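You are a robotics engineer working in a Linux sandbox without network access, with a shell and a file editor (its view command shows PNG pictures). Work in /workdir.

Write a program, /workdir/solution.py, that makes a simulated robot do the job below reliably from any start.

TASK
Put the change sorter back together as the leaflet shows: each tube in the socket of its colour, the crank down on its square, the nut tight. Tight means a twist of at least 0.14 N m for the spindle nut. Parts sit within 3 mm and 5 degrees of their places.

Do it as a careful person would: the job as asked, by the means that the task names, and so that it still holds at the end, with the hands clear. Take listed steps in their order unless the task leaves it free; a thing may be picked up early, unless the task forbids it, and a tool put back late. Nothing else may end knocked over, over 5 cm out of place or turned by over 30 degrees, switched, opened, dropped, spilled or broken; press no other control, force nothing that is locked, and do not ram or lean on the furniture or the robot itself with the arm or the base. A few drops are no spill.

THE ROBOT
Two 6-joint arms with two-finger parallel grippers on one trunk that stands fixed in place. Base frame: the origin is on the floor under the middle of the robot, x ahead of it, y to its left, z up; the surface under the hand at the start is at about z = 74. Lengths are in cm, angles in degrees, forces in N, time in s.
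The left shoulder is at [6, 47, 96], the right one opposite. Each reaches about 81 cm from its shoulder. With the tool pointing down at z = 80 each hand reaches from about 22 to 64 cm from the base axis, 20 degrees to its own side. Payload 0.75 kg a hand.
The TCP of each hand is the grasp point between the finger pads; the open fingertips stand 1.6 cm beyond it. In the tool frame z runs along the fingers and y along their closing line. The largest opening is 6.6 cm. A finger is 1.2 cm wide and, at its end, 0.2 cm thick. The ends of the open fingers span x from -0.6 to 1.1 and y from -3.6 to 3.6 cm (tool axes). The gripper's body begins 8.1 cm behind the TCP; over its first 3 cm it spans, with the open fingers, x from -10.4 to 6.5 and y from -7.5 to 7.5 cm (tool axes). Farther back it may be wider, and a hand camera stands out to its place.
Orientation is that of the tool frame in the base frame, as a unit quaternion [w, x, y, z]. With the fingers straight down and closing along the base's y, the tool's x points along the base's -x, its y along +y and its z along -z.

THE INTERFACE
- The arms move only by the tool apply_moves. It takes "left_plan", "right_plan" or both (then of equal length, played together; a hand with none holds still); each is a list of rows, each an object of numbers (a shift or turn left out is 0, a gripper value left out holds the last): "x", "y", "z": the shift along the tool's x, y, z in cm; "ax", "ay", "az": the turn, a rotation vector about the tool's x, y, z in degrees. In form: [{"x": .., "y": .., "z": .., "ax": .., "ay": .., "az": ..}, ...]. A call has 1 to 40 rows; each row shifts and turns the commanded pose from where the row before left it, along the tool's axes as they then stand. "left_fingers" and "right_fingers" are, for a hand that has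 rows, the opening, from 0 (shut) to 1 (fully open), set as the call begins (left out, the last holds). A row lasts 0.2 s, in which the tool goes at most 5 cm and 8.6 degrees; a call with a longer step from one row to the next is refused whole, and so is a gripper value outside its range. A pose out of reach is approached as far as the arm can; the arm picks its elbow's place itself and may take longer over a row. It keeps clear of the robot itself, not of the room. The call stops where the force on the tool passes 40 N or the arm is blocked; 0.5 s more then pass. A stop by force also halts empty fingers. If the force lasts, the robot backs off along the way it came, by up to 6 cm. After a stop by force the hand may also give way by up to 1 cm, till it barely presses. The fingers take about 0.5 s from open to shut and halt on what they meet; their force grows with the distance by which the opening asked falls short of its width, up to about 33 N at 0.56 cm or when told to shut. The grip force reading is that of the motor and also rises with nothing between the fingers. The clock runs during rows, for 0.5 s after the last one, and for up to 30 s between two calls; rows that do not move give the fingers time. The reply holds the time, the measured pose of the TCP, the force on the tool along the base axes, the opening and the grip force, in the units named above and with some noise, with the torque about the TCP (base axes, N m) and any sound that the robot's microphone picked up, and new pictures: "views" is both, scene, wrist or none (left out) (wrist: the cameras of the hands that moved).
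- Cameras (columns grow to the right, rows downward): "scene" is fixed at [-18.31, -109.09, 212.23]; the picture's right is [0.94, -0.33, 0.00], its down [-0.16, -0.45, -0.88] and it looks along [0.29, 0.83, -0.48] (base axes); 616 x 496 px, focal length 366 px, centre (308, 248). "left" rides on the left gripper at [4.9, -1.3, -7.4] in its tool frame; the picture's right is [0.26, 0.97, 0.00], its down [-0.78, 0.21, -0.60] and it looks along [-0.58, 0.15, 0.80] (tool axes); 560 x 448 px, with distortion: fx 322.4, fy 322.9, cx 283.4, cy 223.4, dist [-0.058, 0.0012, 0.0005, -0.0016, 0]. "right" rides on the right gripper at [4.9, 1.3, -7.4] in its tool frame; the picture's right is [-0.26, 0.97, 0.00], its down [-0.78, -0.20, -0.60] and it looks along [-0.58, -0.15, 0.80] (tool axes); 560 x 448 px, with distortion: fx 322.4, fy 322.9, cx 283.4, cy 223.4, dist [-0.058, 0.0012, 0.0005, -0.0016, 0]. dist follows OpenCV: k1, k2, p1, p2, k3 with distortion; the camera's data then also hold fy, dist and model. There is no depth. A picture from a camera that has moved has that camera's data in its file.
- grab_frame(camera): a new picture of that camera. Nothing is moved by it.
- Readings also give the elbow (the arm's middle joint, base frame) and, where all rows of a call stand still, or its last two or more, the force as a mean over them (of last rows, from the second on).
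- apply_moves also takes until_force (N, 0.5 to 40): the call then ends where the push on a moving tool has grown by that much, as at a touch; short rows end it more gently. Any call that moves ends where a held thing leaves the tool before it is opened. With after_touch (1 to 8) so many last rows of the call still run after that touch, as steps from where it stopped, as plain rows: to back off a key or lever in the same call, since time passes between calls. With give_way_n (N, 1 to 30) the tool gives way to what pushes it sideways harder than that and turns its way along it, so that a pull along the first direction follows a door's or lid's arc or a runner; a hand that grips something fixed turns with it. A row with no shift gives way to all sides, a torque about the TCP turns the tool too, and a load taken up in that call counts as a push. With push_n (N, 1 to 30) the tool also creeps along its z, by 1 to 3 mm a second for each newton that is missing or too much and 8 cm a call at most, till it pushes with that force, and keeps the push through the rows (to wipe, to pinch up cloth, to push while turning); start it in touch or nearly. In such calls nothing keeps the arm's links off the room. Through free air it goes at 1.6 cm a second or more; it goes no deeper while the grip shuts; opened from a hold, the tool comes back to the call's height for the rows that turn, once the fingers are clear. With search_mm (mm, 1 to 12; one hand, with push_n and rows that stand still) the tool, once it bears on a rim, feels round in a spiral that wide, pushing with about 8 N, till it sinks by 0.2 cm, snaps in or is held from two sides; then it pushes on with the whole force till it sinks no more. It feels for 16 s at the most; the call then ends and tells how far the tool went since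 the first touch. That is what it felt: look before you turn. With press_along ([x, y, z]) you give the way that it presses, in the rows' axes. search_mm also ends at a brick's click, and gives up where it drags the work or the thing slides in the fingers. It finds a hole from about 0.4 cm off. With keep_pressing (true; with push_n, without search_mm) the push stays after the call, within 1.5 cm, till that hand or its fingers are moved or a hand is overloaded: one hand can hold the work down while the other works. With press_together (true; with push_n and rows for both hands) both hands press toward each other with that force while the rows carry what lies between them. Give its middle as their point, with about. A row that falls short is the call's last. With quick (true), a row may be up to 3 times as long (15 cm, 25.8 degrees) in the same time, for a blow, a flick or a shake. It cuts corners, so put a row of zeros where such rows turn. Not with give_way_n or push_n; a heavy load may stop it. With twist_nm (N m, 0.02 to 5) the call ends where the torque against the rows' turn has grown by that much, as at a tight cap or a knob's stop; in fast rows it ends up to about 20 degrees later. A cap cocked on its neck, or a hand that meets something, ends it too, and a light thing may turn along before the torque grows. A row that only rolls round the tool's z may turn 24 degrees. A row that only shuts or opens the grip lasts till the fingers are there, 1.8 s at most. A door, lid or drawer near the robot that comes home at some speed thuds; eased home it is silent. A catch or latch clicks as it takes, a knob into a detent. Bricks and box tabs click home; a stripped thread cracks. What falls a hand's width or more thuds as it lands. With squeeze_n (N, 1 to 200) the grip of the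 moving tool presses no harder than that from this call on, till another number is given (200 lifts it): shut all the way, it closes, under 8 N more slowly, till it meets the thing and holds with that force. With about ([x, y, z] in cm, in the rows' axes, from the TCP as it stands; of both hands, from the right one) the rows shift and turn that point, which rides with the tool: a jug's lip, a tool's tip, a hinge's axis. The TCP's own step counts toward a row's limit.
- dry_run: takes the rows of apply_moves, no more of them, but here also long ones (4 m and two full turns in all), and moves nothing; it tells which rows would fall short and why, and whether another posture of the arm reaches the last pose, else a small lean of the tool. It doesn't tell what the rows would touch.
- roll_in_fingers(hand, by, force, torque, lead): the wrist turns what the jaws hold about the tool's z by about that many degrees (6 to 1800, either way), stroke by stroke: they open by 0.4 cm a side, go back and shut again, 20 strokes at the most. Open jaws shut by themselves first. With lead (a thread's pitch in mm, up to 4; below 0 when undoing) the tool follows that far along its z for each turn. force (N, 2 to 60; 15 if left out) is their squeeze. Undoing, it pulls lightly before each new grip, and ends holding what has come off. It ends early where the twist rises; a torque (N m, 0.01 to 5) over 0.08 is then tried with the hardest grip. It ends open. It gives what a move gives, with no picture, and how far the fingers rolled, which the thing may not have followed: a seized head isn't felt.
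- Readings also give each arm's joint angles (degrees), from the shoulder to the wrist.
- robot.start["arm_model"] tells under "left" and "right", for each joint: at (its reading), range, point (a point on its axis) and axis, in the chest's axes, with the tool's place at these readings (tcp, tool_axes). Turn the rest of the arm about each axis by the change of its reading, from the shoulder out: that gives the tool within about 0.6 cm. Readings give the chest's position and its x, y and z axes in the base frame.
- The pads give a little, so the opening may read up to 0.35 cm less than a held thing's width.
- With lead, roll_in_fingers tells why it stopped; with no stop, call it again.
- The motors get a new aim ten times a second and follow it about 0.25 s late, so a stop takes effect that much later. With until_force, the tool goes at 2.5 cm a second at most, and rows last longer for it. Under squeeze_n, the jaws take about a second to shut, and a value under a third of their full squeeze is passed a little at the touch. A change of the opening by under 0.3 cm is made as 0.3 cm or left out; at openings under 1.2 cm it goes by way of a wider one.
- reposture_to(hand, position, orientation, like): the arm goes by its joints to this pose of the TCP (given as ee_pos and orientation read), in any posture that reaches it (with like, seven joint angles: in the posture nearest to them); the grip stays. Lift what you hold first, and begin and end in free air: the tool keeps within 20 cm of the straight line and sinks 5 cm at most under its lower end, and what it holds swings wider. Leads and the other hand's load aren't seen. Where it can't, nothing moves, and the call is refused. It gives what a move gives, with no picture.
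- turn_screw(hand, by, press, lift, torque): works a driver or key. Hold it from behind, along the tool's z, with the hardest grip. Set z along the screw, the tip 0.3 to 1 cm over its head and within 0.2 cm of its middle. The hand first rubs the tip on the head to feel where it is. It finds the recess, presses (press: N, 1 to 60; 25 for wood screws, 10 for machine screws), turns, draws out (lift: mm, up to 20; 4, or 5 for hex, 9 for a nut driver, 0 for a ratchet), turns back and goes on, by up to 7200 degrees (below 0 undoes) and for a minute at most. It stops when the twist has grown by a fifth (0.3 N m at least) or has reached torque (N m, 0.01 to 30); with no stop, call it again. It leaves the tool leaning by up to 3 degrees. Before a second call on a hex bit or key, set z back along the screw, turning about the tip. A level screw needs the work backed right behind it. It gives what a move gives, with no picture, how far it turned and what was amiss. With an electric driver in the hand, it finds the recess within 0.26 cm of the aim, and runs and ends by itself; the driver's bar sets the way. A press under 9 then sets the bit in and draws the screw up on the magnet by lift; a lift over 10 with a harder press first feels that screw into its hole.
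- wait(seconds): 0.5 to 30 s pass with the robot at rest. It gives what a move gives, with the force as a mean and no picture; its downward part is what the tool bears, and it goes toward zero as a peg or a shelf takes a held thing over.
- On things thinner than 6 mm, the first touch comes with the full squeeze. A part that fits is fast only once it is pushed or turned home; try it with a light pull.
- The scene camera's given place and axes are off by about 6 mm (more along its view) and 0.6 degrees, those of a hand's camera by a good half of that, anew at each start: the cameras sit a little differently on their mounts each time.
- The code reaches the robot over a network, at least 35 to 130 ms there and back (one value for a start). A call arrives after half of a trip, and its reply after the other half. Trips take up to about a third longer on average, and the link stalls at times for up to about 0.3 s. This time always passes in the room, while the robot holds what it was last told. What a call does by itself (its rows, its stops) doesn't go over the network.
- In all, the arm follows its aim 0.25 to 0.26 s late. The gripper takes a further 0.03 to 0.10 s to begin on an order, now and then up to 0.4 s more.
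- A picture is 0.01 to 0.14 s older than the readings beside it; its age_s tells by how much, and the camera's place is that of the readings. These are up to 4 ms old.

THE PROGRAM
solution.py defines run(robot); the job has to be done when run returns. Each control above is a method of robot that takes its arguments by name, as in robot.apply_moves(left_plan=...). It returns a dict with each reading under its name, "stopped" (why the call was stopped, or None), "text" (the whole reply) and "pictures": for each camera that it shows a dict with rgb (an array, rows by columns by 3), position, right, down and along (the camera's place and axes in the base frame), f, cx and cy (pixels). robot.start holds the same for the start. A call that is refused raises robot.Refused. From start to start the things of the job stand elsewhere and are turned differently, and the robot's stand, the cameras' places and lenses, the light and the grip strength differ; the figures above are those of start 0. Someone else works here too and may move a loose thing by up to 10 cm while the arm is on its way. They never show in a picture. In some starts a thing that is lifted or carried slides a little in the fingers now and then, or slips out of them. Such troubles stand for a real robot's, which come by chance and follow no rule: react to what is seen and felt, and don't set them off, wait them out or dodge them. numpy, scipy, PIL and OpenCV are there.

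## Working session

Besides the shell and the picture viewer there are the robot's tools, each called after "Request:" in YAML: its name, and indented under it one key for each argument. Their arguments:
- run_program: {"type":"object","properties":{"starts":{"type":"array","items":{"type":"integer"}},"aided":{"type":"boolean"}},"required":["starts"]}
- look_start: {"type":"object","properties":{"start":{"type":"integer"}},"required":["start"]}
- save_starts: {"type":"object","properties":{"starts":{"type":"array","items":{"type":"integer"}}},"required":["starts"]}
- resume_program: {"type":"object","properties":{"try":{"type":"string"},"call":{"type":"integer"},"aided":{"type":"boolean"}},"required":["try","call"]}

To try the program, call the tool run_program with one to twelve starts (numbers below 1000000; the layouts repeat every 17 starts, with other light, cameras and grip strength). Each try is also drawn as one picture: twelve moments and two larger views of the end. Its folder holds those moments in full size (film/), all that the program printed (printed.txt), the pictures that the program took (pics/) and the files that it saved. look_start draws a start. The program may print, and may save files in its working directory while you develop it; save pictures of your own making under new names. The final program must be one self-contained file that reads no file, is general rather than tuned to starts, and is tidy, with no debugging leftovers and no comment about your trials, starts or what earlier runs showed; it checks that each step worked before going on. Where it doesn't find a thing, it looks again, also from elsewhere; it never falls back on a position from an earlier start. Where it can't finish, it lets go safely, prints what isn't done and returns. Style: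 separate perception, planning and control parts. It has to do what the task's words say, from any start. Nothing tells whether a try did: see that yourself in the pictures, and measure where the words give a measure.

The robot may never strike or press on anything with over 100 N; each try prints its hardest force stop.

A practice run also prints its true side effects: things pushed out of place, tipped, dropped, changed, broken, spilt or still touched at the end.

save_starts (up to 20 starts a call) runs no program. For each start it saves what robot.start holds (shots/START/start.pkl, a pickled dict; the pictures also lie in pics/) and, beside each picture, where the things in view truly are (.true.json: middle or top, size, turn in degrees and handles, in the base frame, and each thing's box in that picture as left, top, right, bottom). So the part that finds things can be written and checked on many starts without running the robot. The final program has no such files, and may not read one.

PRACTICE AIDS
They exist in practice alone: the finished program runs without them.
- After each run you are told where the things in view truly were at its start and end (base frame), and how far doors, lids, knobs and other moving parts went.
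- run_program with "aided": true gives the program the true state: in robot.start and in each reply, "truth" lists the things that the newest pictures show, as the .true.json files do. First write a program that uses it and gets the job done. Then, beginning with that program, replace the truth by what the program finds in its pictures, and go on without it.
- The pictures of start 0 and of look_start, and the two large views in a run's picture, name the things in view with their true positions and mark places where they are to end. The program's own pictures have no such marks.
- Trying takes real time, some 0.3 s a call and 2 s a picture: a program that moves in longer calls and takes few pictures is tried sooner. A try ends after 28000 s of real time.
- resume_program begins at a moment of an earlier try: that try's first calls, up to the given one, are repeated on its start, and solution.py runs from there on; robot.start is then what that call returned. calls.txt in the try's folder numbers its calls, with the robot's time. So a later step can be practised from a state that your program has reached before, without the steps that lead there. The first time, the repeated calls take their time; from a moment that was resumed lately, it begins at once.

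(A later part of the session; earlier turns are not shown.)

```bash
cd /workdir; cat src/d_world.py
```

```text
# =============================================================================
# Perception: where the hands and the parts truly are
# =============================================================================

TABLE_LEVEL = 74.0
WORK_AREA = np.array([[16, -56], [86, 62]])
TABLE_SPOTS = np.array([(x, y, 0) for x in np.arange(19, 83, 3.0) for y in np.arange(-52, 58, 3.0)])


def covariance(lengths, angles):
    """Covariance of a twist with these standard deviations."""
    return np.diag(np.r_[np.broadcast_to(lengths, 3), np.radians(np.broadcast_to(angles, 3))] ** 2)


def on_table(length, angle, pose=np.eye(4)):
    """Covariance of a part at this pose that may slide and turn on the table."""
    tilt = 0.05 if is_standing(pose) else 3
    carry = np.kron(np.eye(2), pose[:3, :3].T)
    return carry @ covariance((length, length, tilt / 20), (tilt, tilt, angle)) @ carry.T


def upright(pose):
    """The pose stood upright at z = 0."""
    return shift(*pose[:2, 3]) @ turn('z', yaw_of(pose))


def is_standing(pose):
    """Whether a part at this pose over the table stands on it as it should."""
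    return lean_of(pose) < 5 and abs(pose[2, 3]) < 0.2


class World:
    """A Kalman filter over the errors of both arms and the poses of the parts.

    Each pose is kept in the frame of its holder: the table, a hand or another part.
    """

    OFFSETS = np.array([1.3, 0.6, 0.6, 2.7, 2.2, 3.2])
    GIVE = np.array([0, 0.4, 0.6, 0.3, 0.3, 0])
    FLEX = np.array([0.1, 0.1, 0.12, 0.15, 0.15, 0.15])
    FLEX_TRAVEL = 40.0
    MODEL_ERROR = covariance(0.012, 0.12)
    TIP_ERROR = covariance((1.0, 1.0, 0.25), 90)       # how far the TCP is from where it is read

    def __init__(self, start):
        cameras = [hand + ' camera' for hand in HANDS]
        sizes = {**dict.fromkeys(HANDS, 18), **dict.fromkeys(['table', *cameras, *PARTS], 6)}
        ends = np.cumsum(list(sizes.values()))
        self.slots = {name: slice(end - size, end) for (name, size), end in zip(sizes.items(), ends)}
        self.spread = np.zeros((ends[-1],) * 2)
        self.linkages = {hand: Linkage(hand) for hand in HANDS}
        self.holders, self.poses, self.joints, self.openings = {}, {}, {}, {}
        self.put('table', None, shift(z=TABLE_LEVEL), covariance((0, 0, 0.3), 0))
        for hand, camera in zip(HANDS, cameras):
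            self.put(camera, hand, CAMERA_MOUNT[hand], covariance(0.25, 0.4))
            self.joints[hand] = read_joints(hand, start)
            self._block(hand)[:] = np.diag(np.r_[self.OFFSETS, self.GIVE, self.FLEX] ** 2)
            self.observe(None, hand, self.pose(hand), np.linalg.inv(self.TIP_ERROR))
        self.read(start)

    def _block(self, name):
        return self.spread[self.slots[name], self.slots[name]]

    def _map(self, name, rows):
        """Makes the errors of one name this linear function of all the errors."""
        change = np.eye(len(self.spread))
        change[self.slots[name]] = rows
        self.spread = change @ self.spread @ change.T

    def read(self, reply):
        """Takes in the readings of a reply."""
        for hand in HANDS:
            joints = read_joints(hand, reply)
            kept = np.exp(-np.abs(joints - self.joints[hand]).max() / self.FLEX_TRAVEL)
            self.linkages[hand].errors[2] *= kept
            self._map(hand, np.eye(len(self.spread))[self.slots[hand]] * np.repeat([1, 1, kept], 6)[:, None])
            self._block(hand)[12:, 12:] += np.diag(self.FLEX ** 2) * (1 - kept ** 2)
            self.joints[hand], self.openings[hand] = joints, reply[hand + '_gripper_width']

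    def locate(self, name):
        """A pose in the base frame, and the twist there that each of the errors gives it."""
        motion = np.zeros((6, len(self.spread)))
        if name is None:
            return np.eye(4), motion
        if name in HANDS:
            frames, pose = self.linkages[name].chain(self.joints[name])
            twists = joint_twists(frames)
            motion[:, self.slots[name]] = np.hstack([twists, twists * joint_loads(self.joints[name]), twists])
        else:
            holder, motion = self.locate(self.holders[name])
            pose = holder @ self.poses[name]
            motion[:, self.slots[name]] = adjoint(pose)
        return pose, motion

    def between(self, frame, name):
        """A pose in the frame of another, and the twist in its own axes that each error gives it."""
        (origin, origin_motion), (pose, motion) = self.locate(frame), self.locate(name)
        return inverse(origin) @ pose, adjoint(inverse(pose)) @ (motion - origin_motion)

    def pose(self, name, frame=None):
        return self.between(frame, name)[0]

    def doubt(self, name, frame=None):
        """Covariance of a pose in the frame of another."""
        motion = self.between(frame, name)[1]
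        return motion @ self.spread @ motion.T

    def knows(self, name):
        """Whether the place of a thing, and of all that holds it, is known."""
        return name is None or name in HANDS or (name in self.holders and self.knows(self.holders[name]))

    def parts(self):
        return [name for name in PARTS if self.knows(name)]

    def put(self, name, holder, pose, spread):
        self.holders[name], self.poses[name] = holder, pose
        self._map(name, 0)
        self._block(name)[:] = spread

    def forget(self, name):
        del self.holders[name], self.poses[name]

    def loosen(self, name, spread):
        self._block(name)[:] += spread

    def unsettle(self, share):
        """Doubts the arms' errors and the base's place anew, by this share of the doubt at the start."""
        for hand in HANDS:
            self._block(hand)[:6, :6] += np.diag(share * self.OFFSETS) ** 2
        self.loosen('table', covariance((0, 0, 0.3 * share), 0))
        self.loosen('base', on_table(share, 3 * share))

    def play(self, name, slide, give=0.0):
        """Covariance of how a held part slides and swings on the pads, and how they give."""
        carry = adjoint(inverse(self.poses[name]) @ shift(z=0.7))
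        return carry @ covariance((slide, give, slide), (10 * give, 25 * slide, 10 * give)) @ carry.T

    def hand_over(self, name, holder, spread):
        """Gives a part, where it is, to another holder."""
        self.poses[name], motion = self.between(holder, name)
        self.holders[name] = holder
        self._map(name, motion)
        self.loosen(name, spread)

    def observe(self, frame, name, pose, information, gradient=0):
        """Takes in what is known of a pose in the frame of another."""
        total, identity = np.zeros(len(self.spread)), np.eye(len(self.spread))
        for _ in range(3):
            estimate, motion = self.between(frame, name)
            pull = motion.T @ (gradient - information @ pose_twist(inverse(pose) @ estimate))
            damping = np.linalg.inv(identity + self.spread @ motion.T @ information @ motion)
            step = damping @ (self.spread @ pull - total)
            total += step
            for hand in HANDS:
                self.linkages[hand].errors += step[self.slots[hand]].reshape(3, 6)
            for body in self.poses:
                self.poses[body] = self.poses[body] @ twist_pose(step[self.slots[body]])
        spread = damping @ self.spread
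        self.spread = (spread + spread.T) / 2

    def take_in(self, hand, name, sighting, error=MODEL_ERROR):
        """Takes in a sighting by a hand's camera, which may be off by an error of this covariance."""
        share = np.linalg.inv(np.eye(6) + sighting.information @ error)
        self.observe(hand + ' camera', name, sighting.pose, share @ sighting.information, share @ sighting.gradient)

    def balls(self, hand):
        """Centres and radii of balls that cover an arm, without its fingers."""
        return self.linkages[hand].balls(self.joints[hand], BODY_BALLS)


def is_good(seen):
    return seen is not None and seen.edges > 0.42 and seen.colours > np.interp(seen.edges, [0.45, 0.6], [0.5, 0.25])


def is_bad(seen):
    if seen.shown < 0.55:
        return seen.shown > 0.3 and seen.edges < 0.25
    return seen.edges < 0.4 or (seen.edges < 0.55 and seen.colours < 0.25)


def worth_of(seen):
    return seen.edges * seen.colours * seen.shown ** 0.3


def bearing_error(shape, pose):
    """Covariance of a sighting of a body at this pose in a camera's frame, of which only the bearing is trusted."""
    middle, error = shift(*shape.centre), covariance(0.05, 3)
    sight = inverse(pose @ middle)[:3, 3]
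    error[:3, :3] += np.outer(sight, sight) * 0.03 ** 2
    return adjoint(middle) @ error @ adjoint(middle).T


def in_line_with(shape, pose, bodies):
    """Those of the bodies, in a camera's frame, that may hide some of a body at this pose."""
    middle, chosen = transform(pose, shape.centre[None])[0], []
    for body, place in bodies:
        centre = transform(place, body.centre[None])[0]
        nearest = middle * np.clip(centre @ middle / (middle @ middle), 0, 1)
        if np.linalg.norm(centre - nearest) < shape.radius + body.radius:
            chosen.append((body, place))
    return chosen


class Search:
    """Seeks a lost part in any pose, on the table or on other things, in pictures from different places."""

    # camera: its pose over the table; rays: to the patches of the part's key colour; areas: theirs, at 1 cm;
    # channels: how blue the bare table looks, the saturation and the brightness, each by a telling difference.
    View = namedtuple('View', 'picture camera rays areas channels')
    # host: what holds the part, if it has fallen into a seat, else the table.
    Fit = namedtuple('Fit', 'worth pose host sure')
    CAMERA_ERROR, GUESS_ERROR = covariance(0.12, 0.3), covariance(0.3, 4)

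    def __init__(self, world, name, random):
        self.world, self.part, self.random = world, PARTS[name], random
        self.seats = [SEATS[name], STAND_SEAT] if name == 'shield' else [SEATS[name]]
        self.origin = self.focus = transform(world.pose(name, 'table'), self.part.shape.centre[None])[0]
        self.views, self.bodies, self.leads = [], [], []
        rolls = range(0, 360 if self.part.symmetry == 360 else 181, 30)
        pitches = (0, -22, 22) if self.part.symmetry > 90 else (0,)
        self.turns = np.array([turn('z', yaw) @ turn('y', pitch) @ turn('x', roll)
                               for yaw, pitch, roll in product(range(0, 360, 20), pitches, rolls)])

    def likely_places(self, count):
        """Points over the table, round and under the focus, at which to look for the part."""
        return np.c_[self.random.normal(self.focus[:2], 4.5, (count, 2)),
                     self.random.uniform(1, self.focus[2] + 2, count)]

    def others(self, view, pose):
        """The known parts that may hide the lost one at this pose, in the camera's frame."""
        table = inverse(view.camera)
        return in_line_with(self.part.shape, table @ pose, [(shape, table @ place) for shape, place in self.bodies])

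    def room(self, points):
        """Least distance from the points to the table and to the known parts."""
        return min(points[:, 2].min(),
                   *(shape.distance(transform(inverse(pose), points)).min() for shape, pose in self.bodies))

    def view_of(self, picture):
        camera = self.world.pose(picture.hand + ' camera', 'table')
        bare = np.isinf(picture.cover).astype(np.uint8)
        for shape, pose in self.bodies:
            points = transform(inverse(camera) @ pose, shape.samples)
            if unit(points)[:, 2].max() > 0.55:
                cv2.fillConvexPoly(bare, cv2.convexHull(picture.lens.project(points).astype(np.int32)), 0)
        bare = cv2.erode(bare, np.ones((7, 7), np.uint8))
        middles, areas = (np.concatenate([column[:6] for column in columns]) for columns in
                          zip(picture.blobs(self.part.key[0]), picture.blobs(self.part.key[0], bare)))
        red, green, blue = cv2.split(cv2.GaussianBlur(picture.image, (0, 0), 1.5))
        channels = cv2.merge([np.where(bare, (blue - red) / (red + green + blue + 1e-3), np.nan) / 0.012,
                              picture.hsv[..., 1] / 0.06, np.log(picture.hsv[..., 2] + 0.02) / 0.5])
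        return self.View(picture, camera, unit(picture.lens.rays(middles)) @ camera[:3, :3].T,
                         areas / picture.lens.focal.prod(), channels)

    def seeds(self):
        """Points, with their covariances, at which the newest rays cross earlier ones; the likeliest first."""
        new, slack, crossings = self.views[0], self.part.key[2] + 0.2, []
        for old in self.views[1:]:
            eyes = np.array([new.camera[:3, 3], old.camera[:3, 3]])
            for i, j in product(range(len(new.rays)), range(len(old.rays))):
                rays = np.array([new.rays[i], old.rays[j]])
                across = np.eye(3) - rays[:, None] * rays[:, :, None]
                doubt = np.linalg.pinv(across.sum(0))
                point = doubt @ np.einsum('kij,kj->i', across, eyes)
                miss = np.linalg.norm(across[0] @ (point - eyes[0]))
                shares = np.array([new.areas[i], old.areas[j]]) * ((point - eyes) ** 2).sum(1) / self.part.patch
                if (rays[0] @ rays[1] < 0.98 and miss < 1.5 * slack and -2 < point[2] < 24 and shares.max() > 0.1
                        and (point[:2] > WORK_AREA[0] - 5).all() and (point[:2] < WORK_AREA[1] + 5).all()):
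                    cost = (miss / slack + np.abs(np.log(shares)).mean() + abs(self.room(point[None]) - 1.5) / 3
                            + np.linalg.norm((point - self.origin)[:2]) / 12)
                    crossings.append((cost, point, doubt * slack ** 2))
        seeds = []
        for _, point, doubt in sorted(crossings, key=lambda crossing: crossing[0]):
            if all(np.linalg.norm(point - other) > 2 * slack for other, _ in seeds):
                seeds.append((point, doubt))
        return seeds[:3]

    def marks_worth(self, view, pose):
        """How well a picture shows the marks of the part at this pose; below 0 if they are lacking."""
        lens, pose, worth = view.picture.lens, inverse(view.camera) @ pose, 0
        for channel, higher, lower, normals in self.part.marks:
            points = transform(pose, np.array([higher, lower]))
            shown = (((unit(inverse(pose)[:3, 3] - higher) * normals).sum(1) > 0.4)
                     & lens.sees(points, view.picture.cover).all(0))
            first, second = sample(view.channels, lens.project(points))[..., channel]
            worth += 0.3 * np.nansum(np.clip(first - second - 0.25, -1, 1)[shown]) / max(shown.sum(), 4)
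        return worth

    def guesses(self, point, doubt):
        """The poses about a seed, with their covariances, that best match the newest picture."""
        shape, key, view = self.part.shape, shift(*self.part.key[1]), self.views[0]
        poses = shift(*point) @ self.turns @ inverse(key)
        lowest = transform(poses, shape.samples)[..., 2].min(1)
< truncated lines 296-307 >
...Fits a guess to all the pictures, twice over."""
        shape = self.part.shape
        for widening in (1, 0.3):
            doubt, sightings = widening * spread, []
            for view in self.views[::-1]:
                expected, doubt = inverse(view.camera) @ pose, doubt + self.CAMERA_ERROR
                others = self.others(view, pose)
                near, score = seek_outline(shape, expected, doubt, view.picture, others, self.random)
                seen = fit_outline(shape, near, expected, doubt, view.picture, others) if np.isfinite(score) else None
                sightings += [seen] if seen else []
                if is_good(seen):
                    pose, doubt = view.camera @ seen.pose, np.linalg.inv(np.linalg.inv(doubt) + seen.information)
        marks = sum(self.marks_worth(view, pose) for view in self.views)
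        worths = np.array([worth_of(seen) for seen in sightings if is_good(seen)])
        host = next((host for host, home in homes.items()
                     if gap(home, pose)[0] < 0.5 and lean_of(pose) < 8), 'table')
        marked = marks > 0.08 or not self.part.marks or host != 'table'
        sure = (worths > 0.36).sum() >= 2 if marked else marks >= 0 and (worths > 0.55).sum() >= 3
        self.log.append((marks, sightings))
        return self.Fit(marks + sum(map(worth_of, sightings)) + 0.03 * pose[2, 2], pose, host,
                        sure and not any(map(is_bad, sightings)))

    def add(self, picture):
        """Takes in a picture; returns the fit of the part, once it is sure."""
        world = self.world
        self.bodies = [(PARTS[name].shape, world.pose(name, 'table')) for name in world.parts()]
        self.views = [self.view_of(picture), *self.views[:2]]
        homes = {seat.host: world.pose(seat.host, 'table') @ seat.pose for seat in self.seats if world.knows(seat.host)}
        guesses = [(pose, self.GUESS_ERROR) for pose in (*homes.values(), *self.leads)]
        guesses += [guess for seed in self.seeds() for guess in self.guesses(*seed)]
        self.log = []
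        fits = [self.refine(*guess, homes) for guess in guesses]
        self.log = list(zip(fits, self.log))
        fits = [fit for fit in sorted(fits, key=lambda fit: -fit.worth)
                if fit.worth > 0.4 and abs(self.room(transform(fit.pose, self.part.shape.edges[:, :3]))) < 0.5]
        self.leads, self.focus = [fit.pose for fit in fits[:3]], self.origin
        if fits and fits[0].worth > self.random.uniform(0.2, 0.8):
            self.focus = transform(fits[0].pose, self.part.shape.centre[None])[0]
        return fits[0] if fits and fits[0].sure else None


class Vision:
    """Finds the parts in the hand cameras' pictures and keeps the world up to date."""

    ROUGH_LOOKS = 7

    def __init__(self, world, start):
        self.world = world
        self.lenses = {hand: Lens(start['pictures'][hand]) for hand in HANDS}
        self.greys = {hand: [] for hand in HANDS}
        self.misses = dict.fromkeys(PARTS, 0)
        self.last_poses = {'base': shift(45, 0, TABLE_LEVEL)}
        self.searches = {}
        self.fitted = {}        # the parts that are done, with the poses on the base in which they were left
        self.first_looks = []
        self.rough = True       # whether the cameras may still be so far off that an outline is easily mistaken
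        self.random = np.random.default_rng(0)
        world.put('shield', 'stand', STAND_SEAT.pose, covariance((0.3, 0.05, 0.03), (2, 0.3, 0.5)))
        self.log = []

    def develop(self, hand, data):
        """The picture that a hand's camera has just taken, by the table's colour in its first ones."""
        lens, rgb, greys, cover = self.lenses[hand], data['rgb'], self.greys[hand], self.cover(hand)
        if len(greys) < 5:
            spots = transform(self.world.pose('table', hand + ' camera'), TABLE_SPOTS[TABLE_SPOTS[:, 0] < 68])
            spots = spots[lens.sees(spots, cover) & (np.linalg.norm(spots, axis=1) > 25)]
            if len(spots) > 35:
                greys.append(np.median(sample(cv2.blur(rgb, (5, 5)), lens.project(spots)[None])[0], 0))
        return Picture(hand, lens, rgb, np.median(greys or rgb[np.isinf(cover)], 0), cover)

    def cover(self, hand):
        """Depth of the robot at each pixel of a hand's camera."""
        world, camera = self.world, hand + ' camera'
        centres, radii = world.balls(OTHER_HAND[hand])
        return self.lenses[hand].cover([(world.pose(each, camera), world.openings[each]) for each in HANDS], 3,
                                       zip(transform(inverse(world.pose(camera)), centres), radii))

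    def calibrate(self, picture):
        """Finds how the camera sits on its hand from the empty fingers."""
        world, hand = self.world, picture.hand
        fingers, expected = Fingers(world.openings[hand]), world.pose(hand, hand + ' camera')
        spread = world.doubt(hand, hand + ' camera') + World.MODEL_ERROR
        picture.cover = np.full_like(picture.cover, np.inf)
        pose, _ = seek_outline(fingers, expected, spread, picture, (), self.random)
        sighting = fit_outline(fingers, pose, expected, spread, picture, (), (12, 6, 3))
        if sighting and sighting.edges > 0.5:
            world.take_in(hand, hand, sighting)
        picture.cover = self.cover(hand)

    def others(self, picture, name, pose):
        """The parts that may hide some of a part at this pose, in the camera's frame."""
        world = self.world
        places = {other: world.pose(other, picture.hand + ' camera') for other in world.parts() if other != name}
        places.update({other: pose @ world.poses[other] for other in world.poses if world.holders[other] == name})
        return in_line_with(PARTS[name].shape, pose, [(PARTS[other].shape, place) for other, place in places.items()])

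    def sight(self, picture, name, slack=0):
        """Fits a known part to the picture, near where it is thought to be."""
        camera, shape = picture.hand + ' camera', PARTS[name].shape
        expected = self.world.pose(name, camera)
        spread = self.world.doubt(name, camera) + 4 * World.MODEL_ERROR + slack
        others = self.others(picture, name, expected)
        pose, score = seek_outline(shape, expected, spread, picture, others, self.random)
        return fit_outline(shape, pose, expected, spread, picture, others) if np.isfinite(score) else None

    def take_in(self, picture, name, seen):
        error = bearing_error(PARTS[name].shape, seen.pose) if self.rough else World.MODEL_ERROR
        self.world.take_in(picture.hand, name, seen, error)

    def track(self, picture, name):
        """Follows a part; tells if it is where it should be, or None if the picture cannot tell."""
        world = self.world
        if np.linalg.norm(world.pose(name, picture.hand + ' camera')[:3, 3]) > 62:
            return None
        seen = self.sight(picture, name)
        if seen is None or seen.shown < 0.12:
            return None
        if name not in self.fitted and (seen.edges < 0.58 or not is_good(seen)):
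            holder = world.holders[name]
            slack = (world.play(name, 0.3, 0.03) if holder in HANDS else
                     on_table(0.8, 6, world.poses[name]) if holder == 'table' else covariance(0.35, 5))
            loose = self.sight(picture, name, slack)
            if is_good(loose) and loose.shown > 0.3 and loose.edges > seen.edges + 0.09:
                world.loosen(name, slack)
                seen = loose
        self.log.append((picture.hand, name, seen))
        if is_good(seen):
            self.take_in(picture, name, seen)
            return True
        return False if is_bad(seen) else None

    def find_square(self, picture):
        """Finds how the disc is turned on the spindle, by its square; tells if the picture leaves no doubt."""
        world, camera = self.world, picture.hand + ' camera'
        pose, spread = world.pose('disc', camera), world.doubt('disc', camera) + covariance(0.06, (0.3, 0.3, 2))
        others = self.others(picture, 'disc', pose)
        sightings = [fit_outline(HUB_SQUARE, guess, guess, spread, picture, others)
                     for guess in pose @ turn('z', np.arange(-45, 45, 6))]
        turns = [(seen.edges, yaw_of(inverse(pose) @ seen.pose)) for seen in sightings if seen and seen.shown > 0.6]
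        edges, angle = max(turns, default=(0, 0))
        note('square', picture.hand, edges, angle, max([e for e, a in turns if abs(wrap(a - angle, 90)) > 7], default=0))
        if edges < 0.5 or any(other > edges - 0.12 for other, yaw in turns if abs(wrap(yaw - angle, 90)) > 7):
            return False
        world.poses['disc'] = world.poses['disc'] @ turn('z', angle)
        return True

    def seeds(self, picture, name, level):
        """Places at this level over the table, not yet taken, at which the picture shows a part's key colour."""
        world, colour = self.world, PARTS[name].key[0]
        camera = world.pose(picture.hand + ' camera', 'table')
        middles, areas = picture.blobs(colour)
        rays = picture.lens.rays(middles) @ camera[:3, :3].T
        depths = (level - camera[2, 3]) / np.minimum(rays[:, 2], -1e-3)
        places = camera[:3, 3] + depths[:, None] * rays
        shares = areas * (depths / picture.lens.focal[0]) ** 2 / PARTS[name].patch
        usable = ((depths < 70) & (shares > 0.15) & (shares < 3.5)
                  & ((places[:, :2] > WORK_AREA[0]) & (places[:, :2] < WORK_AREA[1])).all(1))
        for other in world.parts():
            if other != name:
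                local, shape = transform(world.pose('table', other), places), PARTS[other].shape
                usable &= ((local < shape.low - 0.3) | (local > shape.high + 0.3))[:, :2].any(1)
        return places[usable][:4]

    def guesses(self, picture, name):
        """Poses on the table near which a part may stand; one that was lost may not have moved."""
        part, key = PARTS[name], np.array(PARTS[name].key[1])
        for place, yaw in product(self.seeds(picture, name, key[2]), range(0, part.symmetry, 20)):
            yield shift(*place) @ turn('z', yaw) @ shift(*-key)
        if name in self.last_poses:
            yield upright(self.last_poses[name])

    def discover(self, picture, name):
        """The best sighting of a part anywhere on the table."""
        part, camera = PARTS[name], picture.hand + ' camera'
        table, table_doubt = self.world.pose('table', camera), self.world.doubt('table', camera)
        key, slack, guesses = shift(*part.key[1]), part.key[2], []
        for guess in self.guesses(picture, name):
            carry, ray = adjoint(inverse(guess)), unit(inverse(table @ guess @ key)[:3, 3])
            free = carry @ table_doubt @ carry.T + on_table(30, 9, guess)
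            across = (np.eye(3) - np.outer(ray, ray)) @ adjoint(inverse(key))[:3] / slack
            spread = np.linalg.inv(np.linalg.inv(free) + across.T @ across)
            others = self.others(picture, name, table @ guess)
            guesses.append((*seek_outline(part.shape, table @ guess, spread, picture, others, self.random),
                            spread, others))
        sightings = []
        for pose, _, spread, others in sorted(guesses, key=lambda guess: -guess[1])[:3]:
            pose, _ = seek_outline(part.shape, pose, spread / 3, picture, others, self.random)
            sightings.append(fit_outline(part.shape, pose, pose, spread, picture, others))
        return max(filter(None, sightings), key=worth_of, default=None)

    def find(self, picture, name):
        """Seeks a part anywhere on the table; tells if it was found."""
        world, seen = self.world, self.discover(picture, name)
        shown, colours = (0.4, 0.5) if name == 'base' else (0.8, 0.7)
        if not is_good(seen) or seen.shown < shown or seen.colours < colours:
            return False
        world.put(name, 'table', upright(world.pose(picture.hand + ' camera', 'table') @ seen.pose), on_table(20, 30))
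        self.take_in(picture, name, seen)
        return True

    def retrieve(self, picture, name):
        """Goes on with the search for a lost part; tells if it was found."""
        fit = self.searches[name].add(picture)
        if fit:
            if fit.host == 'table' and is_standing(fit.pose):
                self.world.put(name, 'table', upright(fit.pose), on_table(0.3, 3))
            else:
                self.world.put(name, fit.host, self.world.pose('table', fit.host) @ fit.pose, covariance(0.2, 2.5))
            del self.searches[name]
            note('found', name, fit.host, fit.pose[:3, 3], 'z', fit.pose[:3, 2], 'yaw', yaw_of(fit.pose), fit.worth)
        return bool(fit)

    def lose(self, name):
        """Forgets where a part is; one that can be picked up may have come to lie in any pose."""
        note('lose', name)
        world = self.world
        poses = {each: world.pose(each) for each in world.parts()}
        if name in SEATS:
            self.searches[name] = Search(world, name, self.random)
        world.forget(name)
        self.last_poses.update({each: pose for each, pose in poses.items() if not world.knows(each)})
        self.misses[name] = 0

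    def update(self, pictures):
        """Follows the known parts and seeks the missing ones; returns the names of those seen."""
        world, verdicts = self.world, {}
        for picture in pictures:
            for name in PARTS:
                if world.knows(name):
                    verdicts.setdefault(name, []).append(self.track(picture, name))
                elif name not in (*world.poses, *self.searches) and (name == 'base' or world.knows('base')):
                    verdicts.setdefault(name, []).append(self.find(picture, name) or None)
            for name in list(self.searches) if world.knows('base') else ():
                verdicts.setdefault(name, []).append(self.retrieve(picture, name) or None)
        if 'rail' in self.fitted and any(verdicts.get('rail', ())):
            for name in ('base', *TUBES):       # the rail shows where these are, which it largely hides
                verdicts[name].append(True)
        for name, verdict in verdicts.items():
            self.misses[name] = 0 if any(verdict) else self.misses[name] + verdict.count(False)
        return {name for name, verdict in verdicts.items() if any(verdict)}

    def get_bearings(self, reply, pictures):
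        """Reads the pictures of one of the first looks; after the last, all of them again and in full trust."""
        for picture in pictures:
            self.calibrate(picture)
        self.first_looks.append((reply, pictures))
        seen = self.update(pictures)
        if len(self.first_looks) == self.ROUGH_LOOKS:
            self.rough, self.misses = False, dict.fromkeys(PARTS, 0)
            while self.first_looks:
                reply, pictures = self.first_looks.pop(0)
                self.world.read(reply)
                seen = self.update(pictures)
        return seen
```

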